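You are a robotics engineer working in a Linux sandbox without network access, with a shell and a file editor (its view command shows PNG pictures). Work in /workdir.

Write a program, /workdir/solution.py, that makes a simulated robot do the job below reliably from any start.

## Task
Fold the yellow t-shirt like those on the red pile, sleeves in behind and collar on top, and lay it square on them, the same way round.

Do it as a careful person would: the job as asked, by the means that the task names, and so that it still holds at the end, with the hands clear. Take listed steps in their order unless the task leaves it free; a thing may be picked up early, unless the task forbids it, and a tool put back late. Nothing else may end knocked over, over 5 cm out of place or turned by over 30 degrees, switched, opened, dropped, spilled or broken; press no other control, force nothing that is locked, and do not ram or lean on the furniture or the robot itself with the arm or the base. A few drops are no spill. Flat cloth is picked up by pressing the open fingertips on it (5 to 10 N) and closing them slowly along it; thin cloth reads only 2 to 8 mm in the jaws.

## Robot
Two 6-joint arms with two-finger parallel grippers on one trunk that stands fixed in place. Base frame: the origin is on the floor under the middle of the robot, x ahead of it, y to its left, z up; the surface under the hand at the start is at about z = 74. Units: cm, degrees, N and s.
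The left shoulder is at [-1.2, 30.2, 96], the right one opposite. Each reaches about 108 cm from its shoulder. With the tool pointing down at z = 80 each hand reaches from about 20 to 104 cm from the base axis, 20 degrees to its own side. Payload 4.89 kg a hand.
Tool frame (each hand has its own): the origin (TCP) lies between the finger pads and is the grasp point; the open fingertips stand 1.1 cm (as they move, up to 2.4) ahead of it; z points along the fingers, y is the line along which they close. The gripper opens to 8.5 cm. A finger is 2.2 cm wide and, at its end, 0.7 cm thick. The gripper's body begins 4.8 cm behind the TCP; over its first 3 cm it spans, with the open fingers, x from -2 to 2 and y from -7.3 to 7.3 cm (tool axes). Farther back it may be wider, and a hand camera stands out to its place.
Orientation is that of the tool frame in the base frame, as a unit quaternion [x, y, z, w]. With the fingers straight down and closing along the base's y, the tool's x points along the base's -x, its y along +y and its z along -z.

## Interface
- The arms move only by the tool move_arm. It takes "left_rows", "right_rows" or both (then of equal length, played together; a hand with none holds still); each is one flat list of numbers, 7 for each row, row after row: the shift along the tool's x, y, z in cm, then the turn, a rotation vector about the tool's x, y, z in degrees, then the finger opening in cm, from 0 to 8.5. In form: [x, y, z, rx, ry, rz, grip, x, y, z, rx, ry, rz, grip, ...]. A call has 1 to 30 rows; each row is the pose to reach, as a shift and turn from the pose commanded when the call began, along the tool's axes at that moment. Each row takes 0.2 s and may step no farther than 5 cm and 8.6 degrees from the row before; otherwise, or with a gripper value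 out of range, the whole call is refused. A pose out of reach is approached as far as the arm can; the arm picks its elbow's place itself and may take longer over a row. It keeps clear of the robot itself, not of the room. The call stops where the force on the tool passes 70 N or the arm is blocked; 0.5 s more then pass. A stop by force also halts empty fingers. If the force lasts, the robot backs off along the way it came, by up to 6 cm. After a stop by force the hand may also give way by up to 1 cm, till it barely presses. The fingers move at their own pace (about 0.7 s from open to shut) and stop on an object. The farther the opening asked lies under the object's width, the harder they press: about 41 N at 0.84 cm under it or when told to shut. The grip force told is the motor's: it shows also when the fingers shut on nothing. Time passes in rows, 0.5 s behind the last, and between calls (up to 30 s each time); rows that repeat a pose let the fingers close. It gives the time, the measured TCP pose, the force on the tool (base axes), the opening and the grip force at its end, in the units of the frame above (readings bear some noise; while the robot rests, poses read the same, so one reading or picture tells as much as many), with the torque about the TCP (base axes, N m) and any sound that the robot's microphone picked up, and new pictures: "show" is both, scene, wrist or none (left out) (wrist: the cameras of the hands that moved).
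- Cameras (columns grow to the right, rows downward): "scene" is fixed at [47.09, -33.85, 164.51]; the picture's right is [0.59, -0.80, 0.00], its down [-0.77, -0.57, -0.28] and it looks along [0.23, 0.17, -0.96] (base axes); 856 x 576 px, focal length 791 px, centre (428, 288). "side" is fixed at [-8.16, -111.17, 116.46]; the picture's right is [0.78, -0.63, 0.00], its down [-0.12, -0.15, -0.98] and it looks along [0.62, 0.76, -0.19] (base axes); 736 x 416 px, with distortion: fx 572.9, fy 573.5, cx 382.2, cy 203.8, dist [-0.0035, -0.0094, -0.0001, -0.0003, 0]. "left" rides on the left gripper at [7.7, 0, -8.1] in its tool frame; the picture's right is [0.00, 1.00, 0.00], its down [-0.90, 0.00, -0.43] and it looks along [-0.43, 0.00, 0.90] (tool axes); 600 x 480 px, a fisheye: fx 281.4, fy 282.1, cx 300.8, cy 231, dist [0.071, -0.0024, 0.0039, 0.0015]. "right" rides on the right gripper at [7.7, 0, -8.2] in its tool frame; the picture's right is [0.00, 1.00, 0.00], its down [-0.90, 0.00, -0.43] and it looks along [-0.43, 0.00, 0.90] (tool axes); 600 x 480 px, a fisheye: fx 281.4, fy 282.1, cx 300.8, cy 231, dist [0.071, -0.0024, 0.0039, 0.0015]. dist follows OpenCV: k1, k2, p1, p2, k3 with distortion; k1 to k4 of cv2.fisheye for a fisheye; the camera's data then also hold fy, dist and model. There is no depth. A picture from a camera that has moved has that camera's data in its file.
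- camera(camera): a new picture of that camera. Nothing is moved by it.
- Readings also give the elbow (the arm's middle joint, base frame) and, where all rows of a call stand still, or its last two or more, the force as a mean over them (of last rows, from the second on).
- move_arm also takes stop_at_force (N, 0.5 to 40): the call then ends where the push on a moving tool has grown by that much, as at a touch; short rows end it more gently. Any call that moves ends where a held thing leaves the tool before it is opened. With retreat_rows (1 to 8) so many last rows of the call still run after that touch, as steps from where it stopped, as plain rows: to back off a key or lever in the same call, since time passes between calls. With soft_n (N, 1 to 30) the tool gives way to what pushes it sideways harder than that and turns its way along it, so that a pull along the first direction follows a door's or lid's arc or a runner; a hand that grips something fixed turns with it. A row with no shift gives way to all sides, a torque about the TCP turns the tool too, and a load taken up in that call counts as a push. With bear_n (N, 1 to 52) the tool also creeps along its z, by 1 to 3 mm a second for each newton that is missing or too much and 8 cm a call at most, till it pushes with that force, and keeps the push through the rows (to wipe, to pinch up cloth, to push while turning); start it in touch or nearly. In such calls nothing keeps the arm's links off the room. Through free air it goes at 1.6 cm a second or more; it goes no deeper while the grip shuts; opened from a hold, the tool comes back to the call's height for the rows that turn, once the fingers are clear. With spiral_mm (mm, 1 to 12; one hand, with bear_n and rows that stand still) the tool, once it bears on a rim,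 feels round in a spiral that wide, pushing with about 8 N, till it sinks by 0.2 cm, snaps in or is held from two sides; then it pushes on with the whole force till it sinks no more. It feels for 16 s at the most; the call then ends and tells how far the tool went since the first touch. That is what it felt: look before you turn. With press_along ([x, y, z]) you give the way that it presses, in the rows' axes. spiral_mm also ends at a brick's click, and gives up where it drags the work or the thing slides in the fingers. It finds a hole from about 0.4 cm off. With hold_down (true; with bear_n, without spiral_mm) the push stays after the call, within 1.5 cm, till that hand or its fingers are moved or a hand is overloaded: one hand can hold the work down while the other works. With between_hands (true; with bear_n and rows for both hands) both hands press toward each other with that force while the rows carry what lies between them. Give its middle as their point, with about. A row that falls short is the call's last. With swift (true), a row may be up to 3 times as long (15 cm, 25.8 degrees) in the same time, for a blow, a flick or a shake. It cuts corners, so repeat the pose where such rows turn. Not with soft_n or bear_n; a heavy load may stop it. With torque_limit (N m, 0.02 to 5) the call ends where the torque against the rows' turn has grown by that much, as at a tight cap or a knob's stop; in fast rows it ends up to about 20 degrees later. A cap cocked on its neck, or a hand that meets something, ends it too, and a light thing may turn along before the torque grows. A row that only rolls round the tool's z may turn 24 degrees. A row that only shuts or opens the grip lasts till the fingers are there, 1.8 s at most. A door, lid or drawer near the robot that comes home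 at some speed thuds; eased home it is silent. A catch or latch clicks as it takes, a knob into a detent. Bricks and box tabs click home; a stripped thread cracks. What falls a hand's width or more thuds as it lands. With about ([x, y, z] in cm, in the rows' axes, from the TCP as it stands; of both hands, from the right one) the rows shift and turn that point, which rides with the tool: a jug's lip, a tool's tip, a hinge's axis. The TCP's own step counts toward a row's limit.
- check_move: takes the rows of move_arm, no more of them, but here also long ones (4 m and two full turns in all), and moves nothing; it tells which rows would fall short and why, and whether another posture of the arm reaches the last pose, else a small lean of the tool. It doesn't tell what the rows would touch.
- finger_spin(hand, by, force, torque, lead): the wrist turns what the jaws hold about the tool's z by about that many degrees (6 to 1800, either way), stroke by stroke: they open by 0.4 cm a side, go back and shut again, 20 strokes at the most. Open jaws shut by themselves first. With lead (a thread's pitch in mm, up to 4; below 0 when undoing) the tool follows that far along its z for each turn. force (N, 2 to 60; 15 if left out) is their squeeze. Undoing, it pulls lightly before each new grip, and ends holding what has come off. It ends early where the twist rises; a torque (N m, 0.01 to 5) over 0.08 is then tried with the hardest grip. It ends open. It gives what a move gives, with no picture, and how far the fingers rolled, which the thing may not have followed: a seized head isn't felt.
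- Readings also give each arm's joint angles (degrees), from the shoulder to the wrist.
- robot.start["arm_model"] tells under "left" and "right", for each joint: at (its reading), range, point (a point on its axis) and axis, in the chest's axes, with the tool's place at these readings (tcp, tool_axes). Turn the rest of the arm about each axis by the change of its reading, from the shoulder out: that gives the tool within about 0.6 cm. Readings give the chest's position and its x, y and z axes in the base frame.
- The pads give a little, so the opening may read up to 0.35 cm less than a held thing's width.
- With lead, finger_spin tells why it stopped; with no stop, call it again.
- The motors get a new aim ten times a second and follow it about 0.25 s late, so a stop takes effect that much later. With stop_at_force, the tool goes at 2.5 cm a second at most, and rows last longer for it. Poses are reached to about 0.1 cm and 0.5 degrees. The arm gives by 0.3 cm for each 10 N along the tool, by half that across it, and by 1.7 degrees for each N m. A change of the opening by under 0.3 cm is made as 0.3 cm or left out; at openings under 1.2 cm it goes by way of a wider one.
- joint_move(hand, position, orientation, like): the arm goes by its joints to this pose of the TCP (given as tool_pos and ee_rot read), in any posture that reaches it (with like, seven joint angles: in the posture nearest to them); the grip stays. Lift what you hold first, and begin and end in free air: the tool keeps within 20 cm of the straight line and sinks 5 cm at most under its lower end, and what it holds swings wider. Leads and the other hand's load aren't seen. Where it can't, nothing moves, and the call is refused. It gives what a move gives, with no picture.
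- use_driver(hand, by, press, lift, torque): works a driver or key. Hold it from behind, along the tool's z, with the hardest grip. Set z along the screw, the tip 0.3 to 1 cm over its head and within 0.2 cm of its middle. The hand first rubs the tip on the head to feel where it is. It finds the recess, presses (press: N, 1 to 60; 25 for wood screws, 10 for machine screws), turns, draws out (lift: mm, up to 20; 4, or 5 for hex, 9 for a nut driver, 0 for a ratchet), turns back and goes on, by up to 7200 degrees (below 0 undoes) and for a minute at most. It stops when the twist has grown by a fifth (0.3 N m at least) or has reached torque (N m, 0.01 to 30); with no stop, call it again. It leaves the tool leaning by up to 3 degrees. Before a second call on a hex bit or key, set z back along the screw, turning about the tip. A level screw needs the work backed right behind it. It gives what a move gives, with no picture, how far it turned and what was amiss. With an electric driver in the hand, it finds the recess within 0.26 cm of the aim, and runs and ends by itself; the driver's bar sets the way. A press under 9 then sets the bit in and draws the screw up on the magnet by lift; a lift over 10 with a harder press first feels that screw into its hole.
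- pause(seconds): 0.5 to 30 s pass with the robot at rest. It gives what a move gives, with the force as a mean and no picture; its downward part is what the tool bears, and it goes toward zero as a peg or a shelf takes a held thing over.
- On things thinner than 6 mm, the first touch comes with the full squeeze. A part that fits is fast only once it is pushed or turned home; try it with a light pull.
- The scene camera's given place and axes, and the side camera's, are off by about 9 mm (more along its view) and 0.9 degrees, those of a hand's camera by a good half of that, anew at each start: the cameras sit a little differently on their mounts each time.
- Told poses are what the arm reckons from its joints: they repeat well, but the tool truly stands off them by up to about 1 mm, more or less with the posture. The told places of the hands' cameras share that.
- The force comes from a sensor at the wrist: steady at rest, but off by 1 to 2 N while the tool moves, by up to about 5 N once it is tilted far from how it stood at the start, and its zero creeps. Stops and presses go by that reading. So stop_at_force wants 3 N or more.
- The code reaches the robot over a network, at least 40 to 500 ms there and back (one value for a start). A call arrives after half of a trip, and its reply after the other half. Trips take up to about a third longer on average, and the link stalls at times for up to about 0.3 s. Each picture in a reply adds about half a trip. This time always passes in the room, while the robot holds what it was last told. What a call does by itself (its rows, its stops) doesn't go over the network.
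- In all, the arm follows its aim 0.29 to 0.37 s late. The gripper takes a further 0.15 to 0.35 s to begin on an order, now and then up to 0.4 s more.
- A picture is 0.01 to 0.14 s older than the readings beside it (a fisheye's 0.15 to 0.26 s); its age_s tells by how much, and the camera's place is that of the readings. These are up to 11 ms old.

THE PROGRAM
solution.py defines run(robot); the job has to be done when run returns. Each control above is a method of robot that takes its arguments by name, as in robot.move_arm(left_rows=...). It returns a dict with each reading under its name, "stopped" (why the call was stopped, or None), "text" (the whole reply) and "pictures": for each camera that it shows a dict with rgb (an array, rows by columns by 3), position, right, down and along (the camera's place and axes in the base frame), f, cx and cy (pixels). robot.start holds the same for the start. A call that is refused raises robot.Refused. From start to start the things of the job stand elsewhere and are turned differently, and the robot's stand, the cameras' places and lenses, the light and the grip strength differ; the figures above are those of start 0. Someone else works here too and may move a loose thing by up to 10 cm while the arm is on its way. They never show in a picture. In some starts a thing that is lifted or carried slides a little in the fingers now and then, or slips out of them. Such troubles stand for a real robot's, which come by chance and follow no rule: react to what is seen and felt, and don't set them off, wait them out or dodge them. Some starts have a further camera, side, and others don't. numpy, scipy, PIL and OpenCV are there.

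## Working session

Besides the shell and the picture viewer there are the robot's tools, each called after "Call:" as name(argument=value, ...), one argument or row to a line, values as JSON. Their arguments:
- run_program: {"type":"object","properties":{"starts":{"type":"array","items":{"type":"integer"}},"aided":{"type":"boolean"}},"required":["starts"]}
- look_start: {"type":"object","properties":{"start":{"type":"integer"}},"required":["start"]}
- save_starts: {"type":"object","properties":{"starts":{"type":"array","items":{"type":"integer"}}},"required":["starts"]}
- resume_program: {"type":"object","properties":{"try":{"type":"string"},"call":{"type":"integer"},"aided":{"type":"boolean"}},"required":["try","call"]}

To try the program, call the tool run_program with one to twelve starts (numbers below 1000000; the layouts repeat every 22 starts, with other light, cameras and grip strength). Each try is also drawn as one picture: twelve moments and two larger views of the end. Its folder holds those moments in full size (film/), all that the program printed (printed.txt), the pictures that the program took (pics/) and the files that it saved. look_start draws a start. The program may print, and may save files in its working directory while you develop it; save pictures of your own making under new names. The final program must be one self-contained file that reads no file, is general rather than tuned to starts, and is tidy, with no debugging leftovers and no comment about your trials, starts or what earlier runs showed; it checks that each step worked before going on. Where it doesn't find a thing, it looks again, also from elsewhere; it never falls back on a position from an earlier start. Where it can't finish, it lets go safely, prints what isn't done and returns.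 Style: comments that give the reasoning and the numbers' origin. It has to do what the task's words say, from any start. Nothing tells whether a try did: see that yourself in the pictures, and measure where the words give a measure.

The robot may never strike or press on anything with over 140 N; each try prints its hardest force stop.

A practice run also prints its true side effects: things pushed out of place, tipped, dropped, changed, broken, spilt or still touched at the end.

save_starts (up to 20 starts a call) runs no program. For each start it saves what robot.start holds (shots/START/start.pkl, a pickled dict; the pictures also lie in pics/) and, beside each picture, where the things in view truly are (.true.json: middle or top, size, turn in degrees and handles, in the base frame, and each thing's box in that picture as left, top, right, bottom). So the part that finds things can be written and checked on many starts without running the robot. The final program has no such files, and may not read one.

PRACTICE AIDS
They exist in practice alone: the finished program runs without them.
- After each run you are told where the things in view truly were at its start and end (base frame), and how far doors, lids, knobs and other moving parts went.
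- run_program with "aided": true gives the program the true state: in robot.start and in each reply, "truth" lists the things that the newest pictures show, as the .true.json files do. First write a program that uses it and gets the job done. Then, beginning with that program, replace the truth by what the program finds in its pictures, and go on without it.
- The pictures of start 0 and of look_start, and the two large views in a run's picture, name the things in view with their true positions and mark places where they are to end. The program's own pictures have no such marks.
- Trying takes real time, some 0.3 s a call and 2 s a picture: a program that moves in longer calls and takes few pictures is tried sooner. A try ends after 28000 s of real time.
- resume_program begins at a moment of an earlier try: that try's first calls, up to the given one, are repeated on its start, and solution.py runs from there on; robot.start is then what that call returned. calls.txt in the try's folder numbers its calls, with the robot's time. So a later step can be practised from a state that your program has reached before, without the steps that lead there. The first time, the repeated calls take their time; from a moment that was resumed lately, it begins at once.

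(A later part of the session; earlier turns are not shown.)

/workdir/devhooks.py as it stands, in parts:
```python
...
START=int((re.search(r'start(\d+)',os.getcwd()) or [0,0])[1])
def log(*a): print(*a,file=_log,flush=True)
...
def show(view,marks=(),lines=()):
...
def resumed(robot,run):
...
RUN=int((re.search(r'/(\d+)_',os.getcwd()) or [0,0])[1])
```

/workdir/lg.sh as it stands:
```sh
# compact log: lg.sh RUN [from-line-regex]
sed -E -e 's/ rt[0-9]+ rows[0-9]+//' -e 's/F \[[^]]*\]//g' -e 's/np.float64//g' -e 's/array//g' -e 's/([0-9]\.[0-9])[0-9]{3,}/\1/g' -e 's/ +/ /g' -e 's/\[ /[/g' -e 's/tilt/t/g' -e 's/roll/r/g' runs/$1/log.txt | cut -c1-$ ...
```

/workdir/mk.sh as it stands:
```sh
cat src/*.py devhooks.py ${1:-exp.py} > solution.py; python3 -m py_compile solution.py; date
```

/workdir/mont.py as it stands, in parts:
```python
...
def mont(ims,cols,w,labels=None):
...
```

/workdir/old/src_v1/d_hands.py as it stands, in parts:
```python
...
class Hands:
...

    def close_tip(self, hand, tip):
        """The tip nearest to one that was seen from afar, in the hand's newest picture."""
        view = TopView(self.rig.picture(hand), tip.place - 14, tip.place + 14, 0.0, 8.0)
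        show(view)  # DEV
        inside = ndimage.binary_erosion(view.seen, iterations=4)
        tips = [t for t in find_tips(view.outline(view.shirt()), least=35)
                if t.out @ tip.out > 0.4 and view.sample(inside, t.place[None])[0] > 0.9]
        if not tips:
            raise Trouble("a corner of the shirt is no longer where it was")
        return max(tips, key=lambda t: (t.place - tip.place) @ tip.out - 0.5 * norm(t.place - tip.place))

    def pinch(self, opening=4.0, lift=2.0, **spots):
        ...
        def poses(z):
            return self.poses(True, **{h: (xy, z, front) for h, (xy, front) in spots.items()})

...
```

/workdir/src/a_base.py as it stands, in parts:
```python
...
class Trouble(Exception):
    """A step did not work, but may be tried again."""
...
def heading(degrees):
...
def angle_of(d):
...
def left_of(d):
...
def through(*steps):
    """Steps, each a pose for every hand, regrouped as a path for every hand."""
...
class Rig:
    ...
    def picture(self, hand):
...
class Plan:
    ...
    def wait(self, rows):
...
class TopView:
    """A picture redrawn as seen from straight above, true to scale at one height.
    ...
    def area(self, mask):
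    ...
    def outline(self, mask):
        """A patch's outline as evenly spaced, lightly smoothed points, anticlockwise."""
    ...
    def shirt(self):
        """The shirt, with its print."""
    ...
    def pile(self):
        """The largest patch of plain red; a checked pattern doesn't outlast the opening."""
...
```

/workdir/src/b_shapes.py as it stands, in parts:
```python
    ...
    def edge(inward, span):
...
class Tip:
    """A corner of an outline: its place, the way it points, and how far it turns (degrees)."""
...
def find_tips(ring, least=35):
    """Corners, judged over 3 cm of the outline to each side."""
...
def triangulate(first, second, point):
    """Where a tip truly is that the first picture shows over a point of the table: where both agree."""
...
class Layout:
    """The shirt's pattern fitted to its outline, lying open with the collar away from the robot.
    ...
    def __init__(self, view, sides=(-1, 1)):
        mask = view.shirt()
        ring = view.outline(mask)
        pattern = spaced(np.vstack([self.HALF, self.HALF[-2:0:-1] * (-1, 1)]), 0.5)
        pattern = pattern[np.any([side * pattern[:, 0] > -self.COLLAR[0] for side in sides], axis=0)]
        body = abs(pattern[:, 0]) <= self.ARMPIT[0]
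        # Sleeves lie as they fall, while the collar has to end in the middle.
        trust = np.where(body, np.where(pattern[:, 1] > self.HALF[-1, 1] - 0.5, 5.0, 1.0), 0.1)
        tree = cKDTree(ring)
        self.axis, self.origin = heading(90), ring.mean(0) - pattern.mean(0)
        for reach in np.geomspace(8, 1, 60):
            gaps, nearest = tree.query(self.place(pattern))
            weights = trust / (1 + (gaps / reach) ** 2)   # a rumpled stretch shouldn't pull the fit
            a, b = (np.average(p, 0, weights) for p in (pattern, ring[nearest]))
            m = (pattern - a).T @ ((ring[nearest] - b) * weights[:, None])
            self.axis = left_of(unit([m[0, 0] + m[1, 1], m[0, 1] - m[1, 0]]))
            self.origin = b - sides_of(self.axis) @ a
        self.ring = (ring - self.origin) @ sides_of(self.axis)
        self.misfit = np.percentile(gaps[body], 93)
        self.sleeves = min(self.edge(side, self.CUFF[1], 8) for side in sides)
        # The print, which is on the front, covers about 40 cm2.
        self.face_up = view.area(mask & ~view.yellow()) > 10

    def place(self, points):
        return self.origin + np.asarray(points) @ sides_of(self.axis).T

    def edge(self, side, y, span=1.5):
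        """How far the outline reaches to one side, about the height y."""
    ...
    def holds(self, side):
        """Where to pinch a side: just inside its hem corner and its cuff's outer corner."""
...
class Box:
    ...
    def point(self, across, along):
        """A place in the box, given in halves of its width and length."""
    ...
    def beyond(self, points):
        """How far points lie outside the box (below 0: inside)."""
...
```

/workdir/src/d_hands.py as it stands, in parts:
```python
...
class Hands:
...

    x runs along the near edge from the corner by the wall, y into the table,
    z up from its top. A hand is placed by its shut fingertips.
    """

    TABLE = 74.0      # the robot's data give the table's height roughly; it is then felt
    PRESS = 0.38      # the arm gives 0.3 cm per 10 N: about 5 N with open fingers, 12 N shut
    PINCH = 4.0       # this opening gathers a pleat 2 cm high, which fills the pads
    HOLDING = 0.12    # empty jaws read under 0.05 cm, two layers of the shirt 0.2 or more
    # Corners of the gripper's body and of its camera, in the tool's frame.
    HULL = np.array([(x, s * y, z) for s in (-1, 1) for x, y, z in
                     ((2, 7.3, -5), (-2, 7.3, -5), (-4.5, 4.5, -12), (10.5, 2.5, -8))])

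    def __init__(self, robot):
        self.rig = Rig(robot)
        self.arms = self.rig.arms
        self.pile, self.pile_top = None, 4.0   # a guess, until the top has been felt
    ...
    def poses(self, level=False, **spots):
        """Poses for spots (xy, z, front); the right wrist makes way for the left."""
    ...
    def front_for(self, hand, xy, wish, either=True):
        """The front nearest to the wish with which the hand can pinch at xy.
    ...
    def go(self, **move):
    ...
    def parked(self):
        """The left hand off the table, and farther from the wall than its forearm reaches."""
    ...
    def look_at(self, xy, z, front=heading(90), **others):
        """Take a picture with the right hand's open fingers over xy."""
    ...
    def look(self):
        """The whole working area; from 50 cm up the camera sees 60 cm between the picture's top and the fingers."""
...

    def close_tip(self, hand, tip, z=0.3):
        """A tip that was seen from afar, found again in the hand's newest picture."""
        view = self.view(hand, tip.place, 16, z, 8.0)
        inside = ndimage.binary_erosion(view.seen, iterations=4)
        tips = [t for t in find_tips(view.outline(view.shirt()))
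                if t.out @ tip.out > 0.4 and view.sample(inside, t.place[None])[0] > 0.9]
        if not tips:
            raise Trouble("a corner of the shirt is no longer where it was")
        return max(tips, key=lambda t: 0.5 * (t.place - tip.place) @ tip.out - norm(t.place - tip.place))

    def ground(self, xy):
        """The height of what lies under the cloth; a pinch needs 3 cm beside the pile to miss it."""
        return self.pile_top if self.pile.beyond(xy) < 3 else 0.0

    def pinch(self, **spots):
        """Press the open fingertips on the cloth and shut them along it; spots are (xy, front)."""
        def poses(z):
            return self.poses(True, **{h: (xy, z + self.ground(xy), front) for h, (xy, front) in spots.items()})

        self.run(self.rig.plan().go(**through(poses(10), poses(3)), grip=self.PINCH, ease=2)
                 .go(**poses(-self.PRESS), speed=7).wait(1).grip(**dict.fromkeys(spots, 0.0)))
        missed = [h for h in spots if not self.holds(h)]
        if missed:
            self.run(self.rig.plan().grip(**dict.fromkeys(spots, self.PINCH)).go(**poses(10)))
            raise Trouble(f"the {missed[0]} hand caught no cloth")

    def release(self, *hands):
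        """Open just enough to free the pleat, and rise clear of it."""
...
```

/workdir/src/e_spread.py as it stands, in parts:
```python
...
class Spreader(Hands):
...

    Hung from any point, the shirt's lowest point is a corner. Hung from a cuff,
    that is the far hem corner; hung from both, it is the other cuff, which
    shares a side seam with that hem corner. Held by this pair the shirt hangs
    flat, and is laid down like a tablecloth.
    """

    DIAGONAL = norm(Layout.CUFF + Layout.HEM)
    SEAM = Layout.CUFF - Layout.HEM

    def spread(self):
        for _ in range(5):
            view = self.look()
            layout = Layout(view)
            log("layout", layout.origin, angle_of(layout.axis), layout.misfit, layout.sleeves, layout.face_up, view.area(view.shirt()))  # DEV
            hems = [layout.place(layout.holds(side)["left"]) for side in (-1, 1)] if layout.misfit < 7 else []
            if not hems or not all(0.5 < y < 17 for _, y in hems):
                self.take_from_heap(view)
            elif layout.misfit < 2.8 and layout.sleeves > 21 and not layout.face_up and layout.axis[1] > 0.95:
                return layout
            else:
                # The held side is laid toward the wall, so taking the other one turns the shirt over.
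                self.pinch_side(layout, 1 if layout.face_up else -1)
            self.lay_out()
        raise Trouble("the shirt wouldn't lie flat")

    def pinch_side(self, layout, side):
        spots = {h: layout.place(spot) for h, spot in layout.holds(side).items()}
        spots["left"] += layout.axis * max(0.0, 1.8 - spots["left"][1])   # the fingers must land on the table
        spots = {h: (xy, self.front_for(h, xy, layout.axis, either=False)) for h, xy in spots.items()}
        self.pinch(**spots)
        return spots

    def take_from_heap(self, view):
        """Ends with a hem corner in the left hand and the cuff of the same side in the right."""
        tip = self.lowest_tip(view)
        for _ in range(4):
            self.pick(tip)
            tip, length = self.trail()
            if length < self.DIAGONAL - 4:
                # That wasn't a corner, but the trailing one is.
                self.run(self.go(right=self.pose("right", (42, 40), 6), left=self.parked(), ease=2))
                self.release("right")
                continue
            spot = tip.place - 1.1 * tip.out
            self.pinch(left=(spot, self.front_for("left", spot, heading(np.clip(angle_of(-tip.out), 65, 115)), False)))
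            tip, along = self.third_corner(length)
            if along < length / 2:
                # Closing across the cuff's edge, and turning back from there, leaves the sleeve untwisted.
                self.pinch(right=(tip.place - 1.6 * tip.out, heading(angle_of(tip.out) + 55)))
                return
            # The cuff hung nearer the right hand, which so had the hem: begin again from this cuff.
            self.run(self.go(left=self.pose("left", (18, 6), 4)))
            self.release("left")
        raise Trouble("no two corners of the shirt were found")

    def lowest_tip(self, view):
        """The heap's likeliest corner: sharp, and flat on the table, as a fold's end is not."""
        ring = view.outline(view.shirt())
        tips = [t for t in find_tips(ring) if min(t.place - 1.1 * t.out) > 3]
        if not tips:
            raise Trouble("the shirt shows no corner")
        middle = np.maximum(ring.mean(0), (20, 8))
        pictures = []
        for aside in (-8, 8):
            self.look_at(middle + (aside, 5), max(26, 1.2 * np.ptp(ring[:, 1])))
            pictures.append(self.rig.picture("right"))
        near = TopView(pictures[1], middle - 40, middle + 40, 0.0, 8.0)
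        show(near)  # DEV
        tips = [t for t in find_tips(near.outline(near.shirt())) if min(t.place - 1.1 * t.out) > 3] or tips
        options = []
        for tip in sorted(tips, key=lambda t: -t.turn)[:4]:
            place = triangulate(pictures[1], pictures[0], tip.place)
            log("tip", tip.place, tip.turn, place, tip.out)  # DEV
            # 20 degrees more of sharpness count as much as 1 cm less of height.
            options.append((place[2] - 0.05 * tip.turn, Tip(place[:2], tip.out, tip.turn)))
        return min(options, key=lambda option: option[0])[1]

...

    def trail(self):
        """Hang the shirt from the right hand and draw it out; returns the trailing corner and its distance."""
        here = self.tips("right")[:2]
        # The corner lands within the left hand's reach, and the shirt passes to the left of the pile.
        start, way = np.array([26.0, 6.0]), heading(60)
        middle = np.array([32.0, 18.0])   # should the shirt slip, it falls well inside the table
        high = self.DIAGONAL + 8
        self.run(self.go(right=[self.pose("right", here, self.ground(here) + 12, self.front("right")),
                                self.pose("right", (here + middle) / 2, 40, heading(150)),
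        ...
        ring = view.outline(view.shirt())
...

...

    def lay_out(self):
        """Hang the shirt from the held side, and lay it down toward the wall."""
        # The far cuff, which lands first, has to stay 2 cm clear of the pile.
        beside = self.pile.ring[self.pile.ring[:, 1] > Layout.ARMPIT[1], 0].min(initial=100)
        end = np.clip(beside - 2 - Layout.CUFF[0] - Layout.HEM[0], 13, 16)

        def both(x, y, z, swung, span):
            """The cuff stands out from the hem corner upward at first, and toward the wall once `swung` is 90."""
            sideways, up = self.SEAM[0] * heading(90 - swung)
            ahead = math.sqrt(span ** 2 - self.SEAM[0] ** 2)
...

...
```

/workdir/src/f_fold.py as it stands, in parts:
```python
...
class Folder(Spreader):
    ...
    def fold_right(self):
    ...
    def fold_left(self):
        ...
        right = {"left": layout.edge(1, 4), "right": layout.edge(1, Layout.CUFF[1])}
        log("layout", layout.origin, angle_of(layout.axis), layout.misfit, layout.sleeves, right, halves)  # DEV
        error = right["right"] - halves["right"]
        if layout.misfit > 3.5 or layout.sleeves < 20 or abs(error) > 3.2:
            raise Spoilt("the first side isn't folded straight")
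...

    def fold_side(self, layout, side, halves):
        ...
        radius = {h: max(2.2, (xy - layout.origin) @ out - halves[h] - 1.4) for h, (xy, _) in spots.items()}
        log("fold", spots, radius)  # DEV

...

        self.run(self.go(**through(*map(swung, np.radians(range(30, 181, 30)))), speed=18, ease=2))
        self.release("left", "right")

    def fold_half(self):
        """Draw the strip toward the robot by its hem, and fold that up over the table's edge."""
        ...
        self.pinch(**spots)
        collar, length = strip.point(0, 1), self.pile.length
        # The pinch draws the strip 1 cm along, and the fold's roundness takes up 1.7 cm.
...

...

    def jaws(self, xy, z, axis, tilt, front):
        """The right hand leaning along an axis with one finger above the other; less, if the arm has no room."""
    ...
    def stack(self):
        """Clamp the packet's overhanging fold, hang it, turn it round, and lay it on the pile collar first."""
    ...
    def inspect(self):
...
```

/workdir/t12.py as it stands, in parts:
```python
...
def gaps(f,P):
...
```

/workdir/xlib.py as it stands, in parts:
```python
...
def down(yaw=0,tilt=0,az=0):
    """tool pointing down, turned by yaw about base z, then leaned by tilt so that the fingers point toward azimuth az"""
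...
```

```bash
cd /workdir; sh lg.sh 027_start25 | grep -v truth; sh lg.sh 028_start32 | grep -v truth; python3 ov.py 2 027_start25:0,1 028_start32:0,1; python3 -c "
import cv2; a=cv2.imread('v/a.png'); cv2.imwrite('v/a.png',cv2.resize(a,None,fx=0.75,fy=0.75,interpolation=cv2.INTER_AREA))"
```

```text
t95.0 l [49.9 14. 47.9] t51 r15 w0.24 r [59.9 48.6 53.2] t14 r-3 w0.28 
 SHORT right [60.2 47.4 56.6] [60.1 48. 55.6] left joints allow a turn about the tool's z of: [190.0, -160.0] | right joints allow a turn about the tool's z of: [170.0, -
t100.0 l [11.9 4.7 2.9] t17 r-15 w0.24 r [5.2 39.4 2.8] t26 r-42 w0.28 
t102.0 l [12. 4.7 11.3] t17 r-17 w2.52 r [5.3 39.5 11.3] t26 r-47 w2.48 
t105.6 l [36. -25.9 26. ] t0 r-2 w8.48 r [35. 26. 50.] t3 r-34 w8.52 
layout [26.2 2. ] 87.8 2.6 24.8 False 1585.28
t115.8 l [11.9 5. 0.9] t36 r10 w0.48 r [3.2 37.5 0.8] t33 r2 w0.36 
t122.2 l [49.9 14.7 46.9] t50 r15 w0.40 r [59.8 48. 53.8] t14 r-4 w0.32 
 SHORT left [49.5 12.2 49.4] [49.4 13. 48.5] left joints allow a turn about the tool's z of: [190.0, -160.0] | right joints allow a turn about the tool's z of: [170.0, -1
t127.6 l [12. 4.9 2.9] t17 r-15 w0.40 r [4.9 39.9 3. ] t27 r-41 w0.32 
t129.6 l [12. 5. 11.3] t18 r-17 w2.48 r [5. 40. 11.5] t29 r-49 w2.52 
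t133.2 l [36. -26. 26.] t0 r-2 w8.52 r [34.9 26. 50.1] t3 r-34 w8.48 
layout [24.8 1.6] 86.3 0.9 25.2 False 1673.56
t88.6 l [50.1 14. 47.7] t48 r15 w0.32 r [59.9 48.2 53.5] t14 r-3 w0.32 
t94.0 l [11.9 5. 2.9] t18 r-14 w0.32 r [5.1 39.7 2.8] t23 r-41 w0.32 
t95.9 l [12. 5. 11.2] t17 r-16 w2.52 r [5.2 39.7 11.3] t24 r-46 w2.52 
t99.5 l [36. -26.1 25.9] t0 r-1 w8.52 r [34.7 26. 50.1] t0 r-34 w8.52 
layout [25.4 1.9] 86.5 3.6 26.2 False 1586.04
t110.0 l [11.1 4.6 0.9] t33 r18 w0.59 r [2.8 37.6 0.7] t30 r10 w0.32 
t116.4 l [49.9 14.4 47.1] t47 r15 w0.44 r [59.8 48.2 53.9] t14 r-3 w0.32 
t121.9 l [12.1 4.6 2.9] t18 r-14 w0.41 r [4.9 39.5 3.1] t23 r-41 w0.32 
t123.9 l [12. 4.6 11.2] t14 r-14 w2.52 r [4.9 39.5 11.6] t27 r-46 w2.52 
t127.4 l [36. -26. 26.1] t0 r-1 w8.52 r [35. 26.2 50. ] t0 r-33 w8.52 
layout [25.9 2. ] 88.2 1.0 25.8 False 1738.84
```

View /workdir/v/a.png

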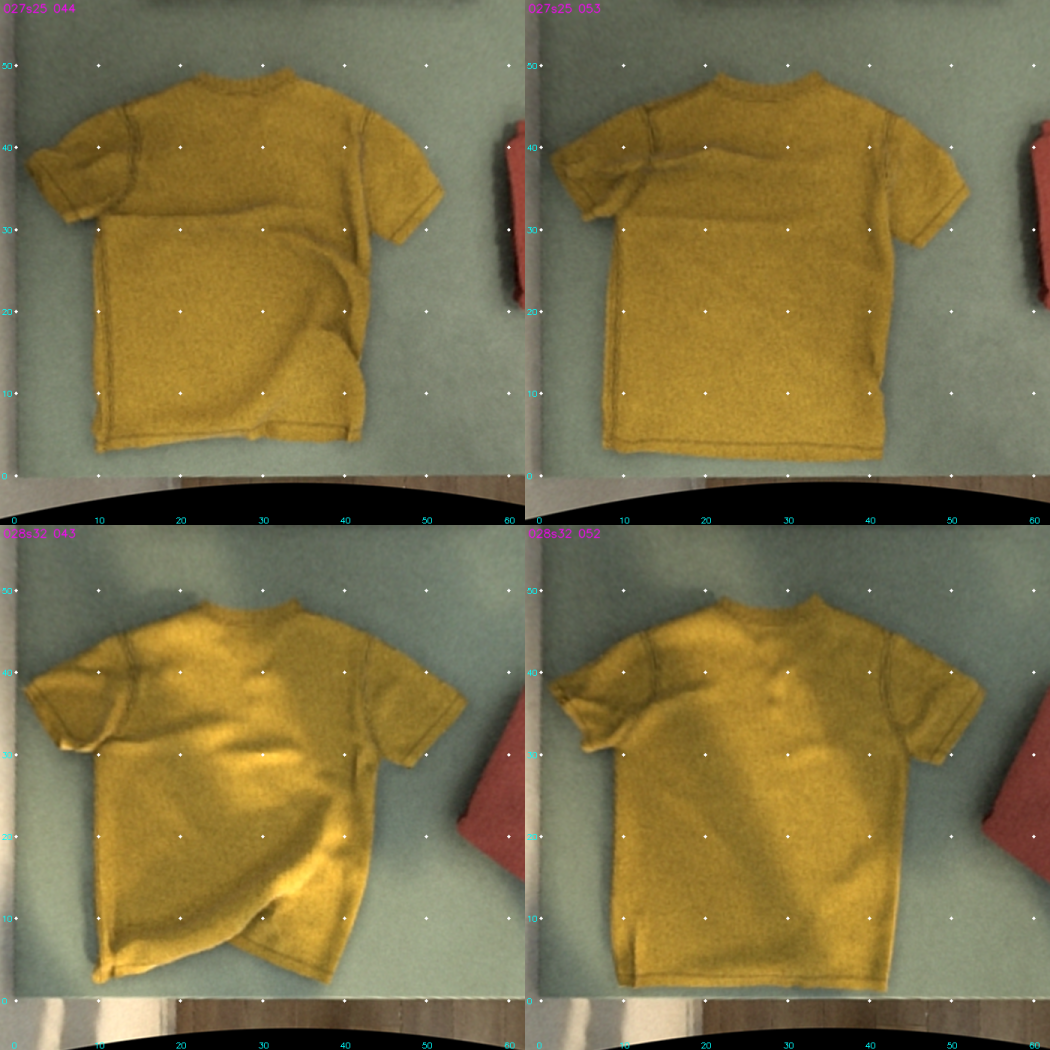

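```bash
cd /workdir; cat > ed1.py <<'E'
import re
def sub(f,a,b):
    s=open(f).read(); assert s.count(a)==1,(f,a,s.count(a)); open(f,'w').write(s.replace(a,b))
def between(f,a,b,new):
    s=open(f).read(); i=s.index(a); j=s.index(b,i) if b else len(s); open(f,'w').write(s[:i]+new+s[j:])
E
cat > e.py <<'E'
from ed1 import *
B,D,S,F='src/b_shapes.py','src/d_hands.py','src/e_spread.py','src/f_fold.py'
sub(B,"""        self.misfit = np.percentile(gaps[body], 93)
        self.sleeves = min(self.edge(side, self.CUFF[1], 8) for side in sides)
""","""        self.misfits = {side: np.percentile(gaps[body & (side * pattern[:, 0] > 0)], 93) for side in sides}
        self.sleeves = {side: self.edge(side, self.CUFF[1], 8) for side in sides}
""")
sub(B,"""    def place(self, points):
        return self.origin""","""    def fits(self, side, allowance):
        \"\"\"Whether a side's body follows the pattern so closely, with its sleeve out.\"\"\"
        return self.misfits[side] < allowance and self.sleeves[side] > self.CUFF[0] - 2 - allowance

    def place(self, points):
        return self.origin""")
between(D,"    def ground(self","    def pinch(self","")
sub(D,"{h: (xy, z + self.ground(xy), front) for","{h: (xy, z, front) for")
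sub(D,"    HOLDING = 0.12 ","    CLEAR = 4.5       # from a pinch to the pile: the open finger's outside, at the pile's height\n    HOLDING = 0.12 ")
between(S,"    def spread(self)","    def take_from_heap",'''    def spread(self):
        """Returns the layout, once the shirt lies smooth and face down."""
        for laid in range(8):
            view = self.look()
            layout = Layout(view)
            log("layout", layout.origin, angle_of(layout.axis), layout.misfits, layout.sleeves, layout.face_up, view.area(view.shirt()))  # DEV
            # The held side is laid toward the wall, so taking the other one turns the shirt over.
            sides = [side for side in ((1, -1) if layout.face_up else (-1, 1))
                     if layout.fits(side, 4.5) and 0.5 < layout.place(layout.holds(side)["left"])[1] < 17]
            # A smooth shirt fits its pattern to 1 cm; one that keeps a small rumple is taken after a while.
            smooth = all(layout.fits(side, 1.2 + 0.2 * laid) for side in (-1, 1))
            if len(sides) == 2 and smooth and not layout.face_up and layout.axis[1] > 0.97:
                return layout
            if sides:
                self.pinch_side(layout, sides[0])
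            else:
                self.take_from_heap(view)
            self.lay_out()
        raise Trouble("the shirt wouldn't lie flat")

    def pinch_side(self, layout, side):
        spots = {h: layout.place(spot) for h, spot in layout.holds(side).items()}
        spots["left"] += layout.axis * max(0.0, 1.8 - spots["left"][1])   # the fingers must land on the table
        for xy in spots.values():
            xy += side * left_of(layout.axis) * max(0.0, self.CLEAR - self.pile.beyond(xy))
        spots = {h: (xy, self.front_for(h, xy, layout.axis, either=False)) for h, xy in spots.items()}
        self.pinch(**spots)
        return spots

''')
between(S,"    def lowest_tip","    def trail",'''    def free_tips(self, view):
        """Tips where the hand has room beside the wall, the table's edge and the pile."""
        return [t for t in find_tips(view.outline(view.shirt()))
                if t.place[0] > 7 and t.place[1] > 2 and self.pile.beyond(t.place) > self.CLEAR]

    def lowest_tip(self, view):
        """The heap's likeliest corner: the sharpest of those that lie flat, as a fold's open end does not."""
        ring = view.outline(view.shirt())
        middle = np.maximum(ring.mean(0), (20, 8))
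        pictures = []
        for aside in (-8, 8):
            self.look_at(middle + (aside, 5), max(26, 1.2 * np.ptp(ring[:, 1])))
            pictures.append(self.rig.picture("right"))
        near = TopView(pictures[1], middle - 40, middle + 40, 0.0, 8.0)
        show(near)  # DEV
        tips = sorted(self.free_tips(near), key=lambda t: -t.turn)[:5]
        if not tips:
            raise Trouble("the shirt shows no corner")
        places = np.array([triangulate(pictures[1], pictures[0], tip.place) for tip in tips])
        log("tips", [(p, round(t.turn)) for t, p in zip(tips, places)])  # DEV
        best = np.argmax(places[:, 2] < np.median(places[:, 2]) + 1.2)
        return Tip(places[best, :2], tips[best].out, tips[best].turn)

    def pick(self, tip):
        """Pinch a tip with the right hand, after a last close look in case the shirt has moved."""
        front = self.front_for("right", tip.place, tip.out)
        self.look_at(tip.place + 2 * tip.out + 2 * front, 16, front, left=self.parked())
        tip = self.close_tip("right", tip)
        spot = tip.place - 1.1 * tip.out
        self.pinch(right=(spot, self.front_for("right", spot, front, either=False)))

''')
sub(D,"def close_tip(self, hand, tip, z=0.3):","def close_tip(self, hand, tip):")
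sub(D,"tip.place, 16, z, 8.0)","tip.place, 16, 1.0, 8.0)")
sub(S,"self.ground(here) + 12","12")
sub(S,"    SEAM = Layout.CUFF - Layout.HEM\n",'''    # The ways of the hem corner and the cuff in laying the shirt down, 35.5 cm apart, which leaves
    # the seam just slack. They begin as high as the shirt hangs and end by the wall, so the far side
    # is dragged straight over the last 5 cm. Drawing back toward the robot unfolds the collar.
    LAYING = [((44, 12, 49), (50, 46.5, 57)), ((50, 14, 47), (60, 48, 54)), ((47, 13, 35), (53, 47.5, 42)),
              ((36, 10.5, 21), (38, 45.5, 27)), ((24, 8, 9), (22, 43, 12)), ((17, 7, 4), (12, 42, 5)),
              ((12.5, 6, 2.5), (5.2, 41, 2.5))]
''')
between(S,"    def lay_out",None,'''    def lay_out(self):
        """Hang the shirt from the held side, and lay it down toward the wall."""
        middle = (self.tips("left")[0] + self.LAYING[0][0][0]) / 2
        lifted = self.poses(left=((middle, 7), 28), right=((middle + 6, 38), 34, heading(60)))
        steps = [self.poses(left=(hem[:2], hem[2]), right=(cuff[:2], cuff[2], heading(95))) for hem, cuff in self.LAYING]
        self.run(self.go(**through(lifted, *steps[:2]), ease=5).wait(2))
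        self.run(self.go(**through(*steps[2:]), ease=3))
        self.release("left", "right")
''')
sub(F,"layout.misfit, layout.sleeves, right","layout.misfits, layout.sleeves, right")
sub(F,"if layout.misfit > 3.5 or layout.sleeves < 20 or abs(error) > 3.2:","if not layout.fits(-1, 3.5) or abs(error) > 3.2:")
between(F,"        log(\"fold\", spots","        self.run(self.go(**through(*map(swung, np.radians(range(30, 181, 30)))), speed=18",'''        # A cuff that lies high has the side seam taut, which would drag the armpit over too far.
        drop = {"left": 0.0, "right": max(0.5, (spots["right"][0] - layout.origin) @ layout.axis - Layout.CUFF[1] + 1)}
        log("fold", spots, radius, drop)  # DEV

        def swung(a):
            return self.poses(**{h: (xy - (out * radius[h] + layout.axis * drop[h] / 2) * (1 - math.cos(a)),
                                     min(0.9 * radius[h] + 0.5, 10) * math.sin(a) + 1.5 * a / math.pi, front)
                                 for h, (xy, front) in spots.items()})

''')
between(F,"        collar, length = strip.point(0, 1)","    def jaws",'''        collar, length = strip.point(0, 1), self.pile.length + 0.5
        # Where the collar has to stop, and where the fold then comes to lie.
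        stop = collar - axis * (collar[1] / axis[1] - length + self.OVERHANG)
        fold = stop - length * axis
        # From the fold to each pinch, less the 1 cm that the pinch gathers and the fold's roundness.
        flap = {h: (collar - xy) @ axis - length - 1.0 - 0.7 for h, (xy, _) in spots.items()}
        log("half", spots, stop, flap)  # DEV

        def both(share, extra, z):
            return self.poses(**{h: (xy + axis * ((fold - xy) @ axis + share * flap[h] + extra), z, front)
                                 for h, (xy, front) in spots.items()})

        # The hem is drawn high, or the strip's own weight would pull it off the table.
        # From 20 cm up it sags in a chain's curve that is 10 cm longer than it is wide.
        start = (spots["left"][0] - fold) @ axis
        self.run(self.go(**through(both(0, start - 2, 6), both(0, start - 9, 14), both(-1, 10, 20)), speed=18, ease=3))
        self.run(self.go(**through(both(0, -3, 23), both(0.35, 0, 21.5), both(0.7, 0, 14), both(0.92, 0, 7), both(1, 0, 3)),
                         speed=20, ease=2), look=True)
        self.release("left", "right")

''')
E
python3 e.py; cat > exp.py <<'E'
TRIES=2
def run(robot):
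    f=resumed(robot,f'020_start{START}')
    try:
        f.fold_right(); f.fold_left(); f.fold_half(); f.stack(); f.inspect()
    except Trouble as e: print(e); log(e)
E
sed -i 's/layout.misfit < 7/XX/' src/e_spread.py; grep -n "misfit\b\|ground" src/*.py; sh mk.sh; tail -3 runs/028_start32/calls.txt;  tail -3 runs/027_start25/calls.txt; python3 t8.py | tail -22
```

```text
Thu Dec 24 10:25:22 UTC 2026
30 121.9 s move_arm
31 123.9 s move_arm
32 127.4 s move_arm
30 127.6 s move_arm
31 129.6 s move_arm
32 133.2 s move_arm
   78.2 [ 28.    10.    -0.26   0.04   0.1   -0.99 -24.55] [28.2  32.29 17.5  -0.    0.   -1.   12.68]
   87.2 [18.   10.    3.12 -0.06  0.09 -0.99 -9.72] [75.   25.   40.   -0.    0.   -1.   10.24]
   88.5 [18.   10.   11.29 -0.08  0.13 -0.99 -9.99] [75.   25.   40.   -0.    0.   -1.   10.24]
half
   91.6 [ 36.   -26.    26.    -0.     0.    -1.     1.63] [ 35.    26.    50.    -0.     0.    -1.   -30.91]
strip [25.71 23.49] 82.97085430152178 19.274723790951175 47.18022613926003 0.8425702568433273 -2.6415762836446772
   96.5 [  16.99    2.92   -0.27   -0.1     0.01   -0.99 -106.97] [29.96  3.01 -0.1  -0.26  0.03 -0.97 37.81]
half {'left': (array([16.99,  2.92]), array([ 0.99, -0.12])), 'right': (array([29.96,  3.01]), array([-0.99,  0.12]))} [24.95 17.37] {'left': np.float64(19.373579293960834), 'right': np.float64(17.696945053106855)}
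   99.6 [  14.78  -15.     20.17   -0.16   -0.01   -0.99 -110.32] [ 27.75 -14.91  20.34  -0.31   0.05  -0.95  18.53]
   103.1 [  18.3    13.53    3.28   -0.14    0.22   -0.97 -104.71] [30.86 10.29  3.34 -0.31  0.02 -0.95 44.86]
   104.4 [  18.3    13.53   11.62   -0.16    0.26   -0.95 -102.37] [30.85 10.29 11.73 -0.36  0.03 -0.93 45.11]
stack
   108.3 [ 30.   -48.    34.     0.     0.    -1.    -7.34] [ 45.    15.    30.     0.    -0.    -1.   -27.56]
   110.4 [ 30.   -48.    34.     0.     0.    -1.    -7.34] [ 26.    10.    36.     0.    -0.    -1.   -46.32]
packet [23.6   8.41] 81.54063696739327 19.453200635934405 24.455843258653427 0.7261368910805928 edge -0.1999999999999975 2.813181725859729 21.642661532793696
   116.3 [ 30.   -48.    34.     0.     0.    -1.    -7.34] [22.21 -0.9   0.4   0.14  0.95 -0.29  4.26]
   117.2 [ 30.   -48.    34.     0.     0.    -1.    -7.34] [22.21 -0.9   0.4   0.14  0.95 -0.29  4.26]
   121.1 [ 30.   -48.    34.     0.     0.    -1.    -7.34] [24.76 16.23 26.64 -0.   -0.   -1.   38.35]
   127.8 [ 30.   -48.    34.     0.     0.    -1.    -7.34] [ 75.93  51.7   29.64  -0.    -0.    -1.   -76.45]
follow [504.78 476.68 477.08 471.8 ] [ 0.   -0.16]
   131.7 [ 30.   -48.    34.     0.     0.    -1.    -7.34] [ 78.63  27.21   5.5   -0.08   0.76  -0.64 -66.04]
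   133.8 [ 30.   -48.    34.     0.     0.    -1.    -7.34] [ 79.27  21.43  16.    -0.04   0.34  -0.94 -62.4 ]
```

Call:
resume_program(
  try="028_start32",
  call=32,
  aided=true,
)

```text
start 32: the program ran to its end; ended at 228 s after 24 calls; force stops 0; side effects: none; picture: runs/029_start32/film.png
truly, at the start (base frame, cm): yellow t-shirt middle [80.7, -33.9, 76.6], its own corners (two of the hem, then the upper outer ends) [[76.5, -29.6, 74.6], [81.9, -30.3, 74.2], [77.9, -36.0, 74.1], [94.2, -28.4, 74.7]], the middle of its top edge [85.7, -36.2, 74.2], 21% lying open; folded red t-shirt middle [53.1, -63.3, 77.1], turned -165.0 degrees; folded red t-shirt middle [53.0, -64.1, 75.0], turned -168.0 degrees
truly, at the end (base frame, cm): yellow t-shirt middle [52.5, -61.7, 79.9], its own corners (two of the hem, then the upper outer ends) [[64.1, -72.4, 78.9], [47.9, -76.1, 78.5], [53.0, -63.1, 78.6], [48.5, -62.7, 80.6]], the middle of its top edge [54.3, -71.8, 78.3], 25% lying open; folded red t-shirt middle [53.1, -63.3, 77.1], turned -165.0 degrees; folded red t-shirt middle [53.0, -64.1, 75.0], turned -168.0 degrees
final [-0.9 -0.2 -0.1 -0.5] -1.1 -0.5
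```

```bash
cd /workdir; sh lg.sh 029_start32 200
```

```text
t128.9 l [36. -26. 26.] t0 r-2 w8.48 r [35. 26. 50.] t0 r-33 w8.52 
 truth [41.6 1.9 0.2] [9.7 2.8 1. ] [2. 38.9 1. ] [53.3 39.1 0.4] [27.9 48.7 0.2] 0.96 76.3
layout [25.9 2. ] 88.4 {-1: (1.0), 1: (0.8)} {-1: (25.6), 1: (26.9)} False 1738.64
t139.0 l [40.4 3.8 0.3] t0 r0 w0.36 r [52.3 37.3 0.2] t0 r-18 w0.65 
 truth [40.4 2.2 0.2] [10.2 2.8 0.9] [2.8 39.1 1. ] [52.3 37.9 0.8] [29. 48.7 0.2] 0.95 76.3
fold {'left': (([40.6, 3.5]), ([0., 1.])), 'right': (([52.4, 37.3]), ([0., 1.]))} {'left': (4.1), 'right': (13.4)} {'left': 0.0, 'right': (1.3)}
t142.4 l [32.4 3.7 0.9] t0 r-5 w0.36 r [25.5 36.7 0.8] t0 r-36 w0.53 
 truth [32.4 2.1 0.9] [10.2 2.8 0.9] [2.8 39.1 1. ] [25.5 37.3 1.3] [29. 48.6 0.2] 0.73 77.2
t144.5 l [32.4 3.7 8.9] t0 r-4 w2.57 r [25.5 36.7 8.8] t0 r-36 w2.57 
 truth [33.3 2.3 1.8] [10.2 2.8 0.9] [2.8 39.1 1. ] [24.4 36.9 1.4] [29. 48.6 0.2] 0.74 77.6
t147.7 l [35.8 -26. 26. ] t0 r-2 w8.52 r [35.1 26. 50. ] t0 r-34 w8.52 
 truth [33.3 2.3 1.8] [10.2 2.8 0.9] [2.8 39.1 1. ] [24.4 36.9 1.4] [29. 48.6 0.2] 0.74 77.6
layout [25.6 1.7] 86.3 {-1: (0.4)} {-1: (25.8)} {'left': (9.9), 'right': (10.6)} {'left': (9.1), 'right': (10.6)}
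t158.1 l [11.9 4.3 0.8] t30 r19 w0.56 r [3.5 38.6 0.8] t33 r1 w0.41 
 truth [29.5 2.6 2. ] [11.7 4.2 0.8] [2.8 39.3 1.4] [23.6 36.5 1.4] [27.8 48.4 0.2] 0.74 76.5
fold {'left': (([11.6, 4.2]), ([-0.6, 0.8])), 'right': (([3.4, 38.4]), ([-0.7, 0.7]))} {'left': (4.4), 'right': (12.4)} {'left': 0.0, 'right': (0.5)}
t161.9 l [20.3 3.6 0.9] t0 r24 w0.36 r [28.2 36.2 1.2] t0 r12 w0.41 
 truth [30. 2.5 2. ] [20.1 3.4 1. ] [27.1 37.2 1.4] [24. 36.2 1.2] [27.9 48.4 0.2] 0.48 78.7
t164.6 l [20.4 3.5 8.7] t0 r24 w2.57 r [28.2 36.2 8.9] t0 r12 w2.48 
 truth [30. 2.5 2. ] [19.1 2.8 1.7] [27.2 37.3 3. ] [23.9 36.2 1.2] [27.9 48.4 0.2] 0.48 78.1
t167.8 l [36. -26. 26.] t0 r-1 w8.52 r [35.1 25.9 50. ] t0 r-33 w8.52 
 truth [30. 2.5 2. ] [19.1 2.8 1.7] [27.2 37.3 3. ] [23.9 36.2 1.2] [27.9 48.4 0.2] 0.48 78.1
strip [28.3 25. ] 87.7 18.2 47.8 0.5 -1.5
t174.7 l [20.8 3.3 0.5] t1 r-103 w0.68 r [32.6 3.1 0.6] t12 r40 w0.44 
 truth [30.2 3.4 3.2] [18.7 2.4 1.3] [27.2 36.3 3. ] [23.9 35.3 1.2] [28. 47.5 0.2] 0.46 78.2
half {'left': (([20.7, 3.1]), ([1., -0.])), 'right': (([32.9, 2.9]), ([-1., 0.]))} [27.9 16.8] {'left': (21.0), 'right': (20.7)}
t177.7 l [19.9 -17.2 19.4] t1 r-108 w0.59 r [32.1 -17.5 19.8] t11 r19 w0.41 
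 truth [28.2 -17.7 21.3] [17.7 -18. 20.3] [26.2 7.3 3. ] [22.9 6.2 1.1] [26.6 18.6 0.2] 0.38 95.9
t182.2 l [21.2 14.8 3.2] t14 r-102 w0.56 r [33.3 14. 3.1] t9 r48 w0.41 
 truth [29.9 15.3 4.9] [18.9 13.9 4.1] [26.5 7.8 2.7] [22.9 6.3 0.9] [26.6 18.6 0.2] 0.23 79.7
t184.3 l [21.3 14.7 11.6] t15 r-102 w2.57 r [33.3 14. 11.3] t11 r49 w2.52 
 truth [30.2 18.7 0.5] [20.9 19.6 2.3] [26.6 7.7 2.8] [22.8 6.3 0.9] [26.5 18.6 0.2] 0.24 78.6
t188.7 l [30.2 -48. 33.8] t0 r-12 w8.52 r [45. 14.9 29.9] t0 r-32 w8.52 
 truth [30.2 18.7 0.5] [20.9 19.6 2.3] [26.6 7.7 2.8] [22.8 6.3 0.9] [26.5 18.6 0.2] 0.24 78.6
t191.2 l [30.2 -47.9 33.9] t0 r-13 w8.52 r [65.9 31.6 28. ] t0 r-4 w8.52 
 truth [30.2 18.7 0.5] [20.9 19.6 2.3] [26.6 7.7 2.8] [22.8 6.3 0.9] [26.5 18.6 0.2] 0.24 78.6
pile 4.0 [66. 25.7] 59.8 20.2 22.8
t194.9 l [30.2 -47.9 33.9] t0 r-12 w8.52 r [26. 9.9 36. ] t0 r-48 w8.52 
 truth [30.2 18.7 0.5] [20.9 19.6 2.3] [26.6 7.7 2.8] [22.8 6.3 0.9] [26.5 18.6 0.2] 0.24 78.6
packet [27.2 8.2] 90.9 18.0 22.3 0.5 edge 0.6 2.8 19.4
t201.5 l [30.2 -47.9 33.9] t0 r-12 w8.52 r [27.2 0.2 0.3] t73 r35 w8.52 
 truth [30.2 18.7 0.5] [20.9 19.6 2.3] [26.6 7.7 2.8] [22.8 6.3 0.9] [26.5 18.6 0.2] 0.24 78.6
t204.2 l [30.2 -47.9 33.9] t0 r-12 w8.52 r [27.2 0.1 0.5] t73 r35 w0.92 
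 truth [30.4 18.4 0.5] [21. 19.2 2.4] [26.6 7.3 2.6] [23. 6. 0.9] [26.7 18.3 0.2] 0.23 78.6
t208.1 l [30.2 -47.9 33.9] t0 r-13 w8.52 r [27.1 15.7 24.3] t0 r46 w0.80 
 truth [30.1 15.9 4.5] [20.2 15. 3.2] [26.6 18.2 16.5] [23.5 15. 17.8] [26.4 15.2 5.6] 0.09 102.2
t216.6 l [30.2 -47.9 33.9] t0 r-12 w8.52 r [73.1 37.9 27.5] t0 r-117 w0.77 
 truth [68.8 38.9 5.7] [78.6 34.1 5.9] [71.6 35.9 19.5] [76.2 36.5 20.7] [74.3 38.8 8.7] 0.09 105.3
follow [401.3 374.4 373.5 370.6] [0.2 0. ]
t220.7 l [30.2 -47.9 33.9] t0 r-12 w8.52 r [61.8 18.5 5.7] t49 r-144 w0.71 
 truth [64.8 40. 5.3] [78.5 31.3 4.6] [65.7 25.5 4.6] [68.4 22.1 6.7] [70.8 32.7 4.5] 0.23 83.9
t223.4 l [30.2 -47.9 33.9] t0 r-12 w8.52 r [58.8 13.4 16.1] t19 r-145 w3.04 
 truth [64.6 40. 4.9] [78.6 31.2 4.5] [65.8 25.6 4.6] [68.7 22.1 6.6] [71.1 32.7 4.3] 0.25 82.4
t228.0 l [30.2 -47.9 33.9] t0 r-12 w8.52 r [66. 31.6 30.1] t0 r-5 w8.52 
 truth [64.6 40. 4.9] [78.6 31.2 4.5] [65.8 25.6 4.6] [68.7 22.1 6.6] [71.1 32.7 4.3] 0.25 82.4
final [-0.9 -0.2 -0.1 -0.5] -1.1 -0.5 -2.3
```

```bash
cd /workdir; ls runs/029_start32 runs/029_start32/pics; cat > tv.py <<'E'
"""tv.py COLS W RUN:i,j : saved top views, cropped to the yellow"""
import sys,cv2,numpy as np,glob
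from mont import mont
ims=[];lab=[];c=int(sys.argv[1]);w=int(sys.argv[2])
for a in sys.argv[3:]:
    run,idx=a.split(':'); fs=sorted(glob.glob(f'runs/{run}/top*.png'))
    for i in idx.split(','):
        try: f=fs[int(i)]
        except IndexError: continue
        im=cv2.imread(f); b,g,r=[im[...,k].astype(float)+2 for k in range(3)]
        m=cv2.morphologyEx(((b/g<0.5)&(r/g<1.8)&(g>40)).astype(np.uint8),cv2.MORPH_OPEN,np.ones((7,7)))
        if m.any():
            ys,xs=np.nonzero(m); s=int(max(np.ptp(ys),np.ptp(xs))*0.5*1.3)+5; cy,cx=(ys.min()+ys.max())//2,(xs.min()+xs.max())//2
            im=cv2.getRectSubPix(im,(2*s,2*s),(float(cx),float(cy)))
        ims.append(cv2.resize(im,(w,w),interpolation=cv2.INTER_CUBIC)); lab.append(run.replace('_start','s')+' '+f[-6:-4])
cv2.imwrite('v/a.png',mont(ims,min(c,len(ims)),w,lab))
E
python3 tv.py 4 420 029_start32:1,3,6,-1
```

```text
runs/029_start32:
calls.txt
film
film.png
frame.npz
log.txt
pics
printed.txt
solution.py
state.pkl
top01.png
top02.png
top03.png
top04.png
top05.png
top06.png
top07.png
top08.png
top09.png
top10.png

runs/029_start32/pics:
053_left.json
053_left.png
053_right.json
053_right.png
054_left.json
054_left.png
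054_right.json
054_right.png
059_left.json
059_left.png
059_right.json
059_right.png
065_left.json
065_left.png
065_right.json
065_right.png
070_left.json
070_left.png
070_right.json
070_right.png
074_right.json
074_right.png
075_right.json
075_right.png
078_right.json
078_right.png
082_right.json
082_right.png
085_right.json
085_right.png
```

View /workdir/v/a.png

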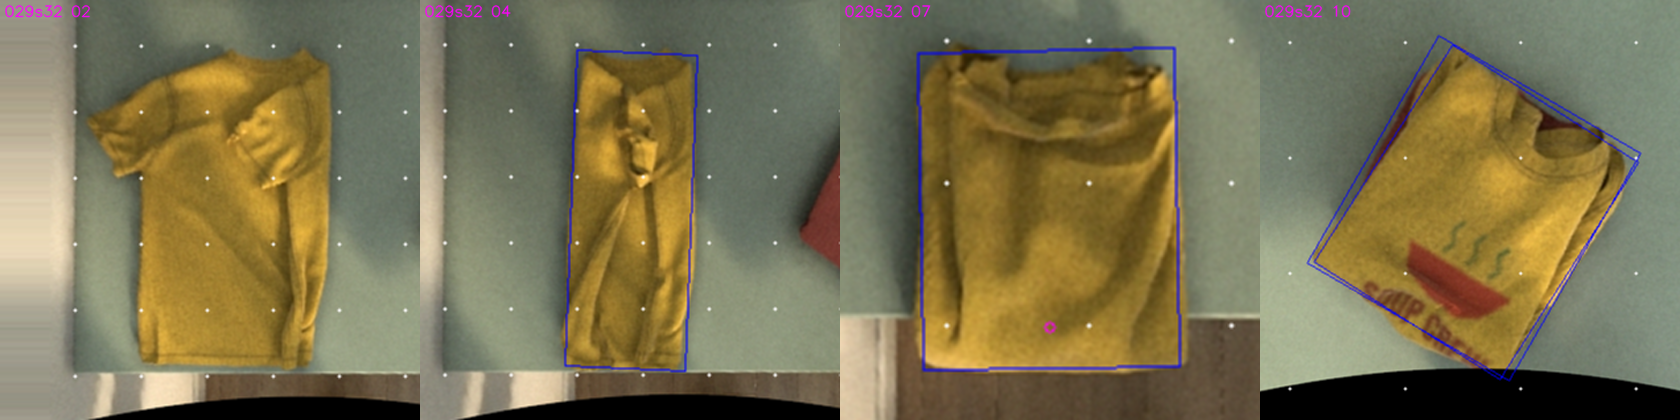

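View /workdir/runs/029_start32/film.png

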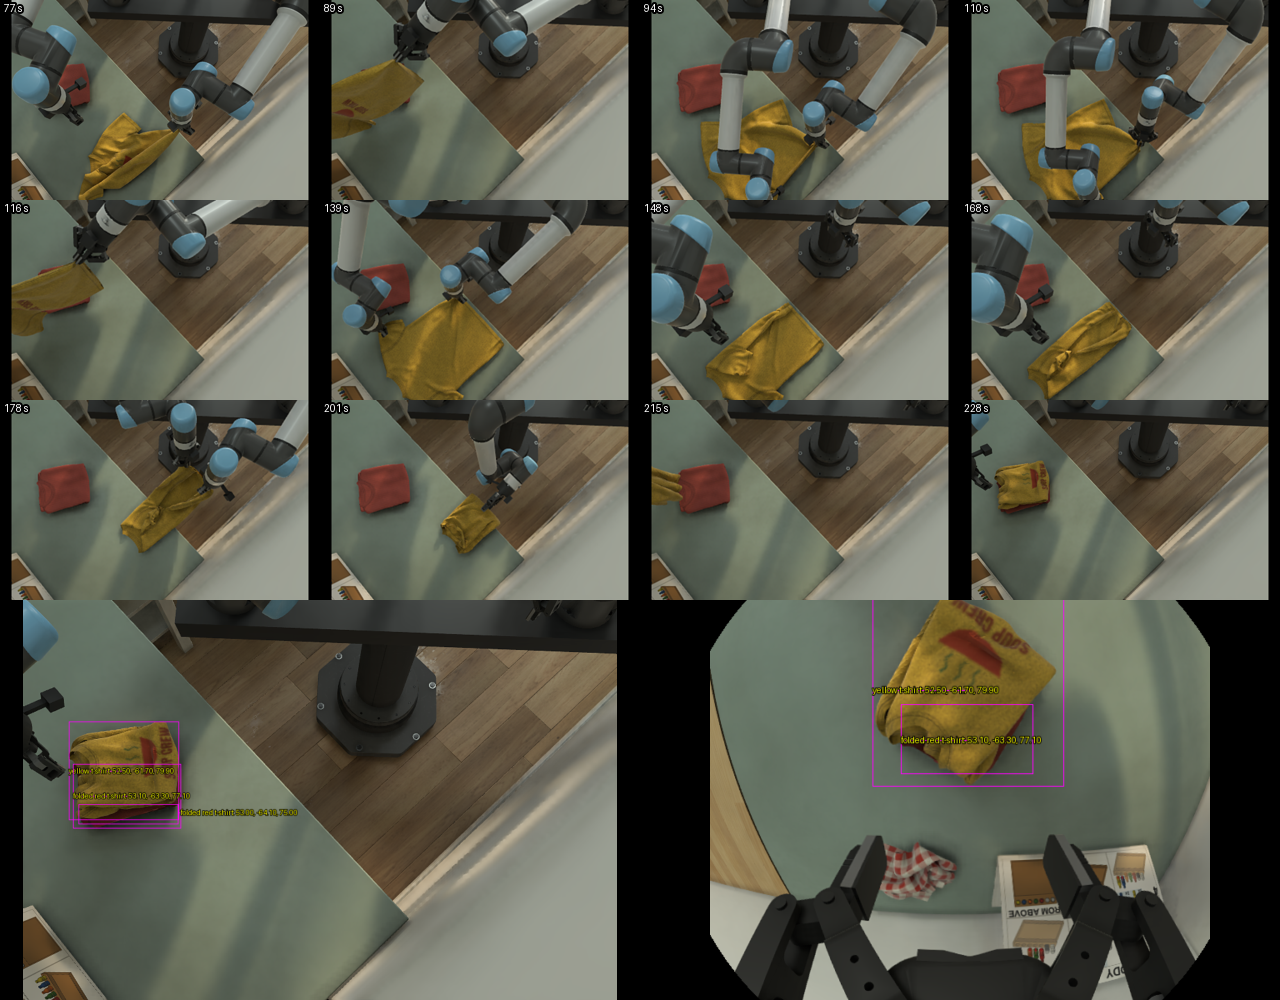

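```bash
cd /workdir; python3 - <<'E'
import cv2,numpy as np
from mont import mont
R='runs/029_start32/'
a=cv2.imread(R+'pics/085_right.png')[0:260,170:470]; 
import glob
f=sorted(glob.glob(R+'film/*'));print(f)
b=cv2.imread(f[-1])[150:360,40:280]
c=cv2.imread(R+'pics/078_right.png')[60:400,100:500]
d=cv2.imread(R+'pics/082_right.png')
cv2.imwrite('v/a.png',mont([a,b,c,d],2,700,['','','','']))
E
```

```text
['runs/029_start32/film/00_77s.png', 'runs/029_start32/film/01_89s.png', 'runs/029_start32/film/02_94s.png', 'runs/029_start32/film/03_110s.png', 'runs/029_start32/film/04_116s.png', 'runs/029_start32/film/05_139s.png', 'runs/029_start32/film/06_148s.png', 'runs/029_start32/film/07_168s.png', 'runs/029_start32/film/08_178s.png', 'runs/029_start32/film/09_201s.png', 'runs/029_start32/film/10_215s.png', 'runs/029_start32/film/11_228s.png']
```

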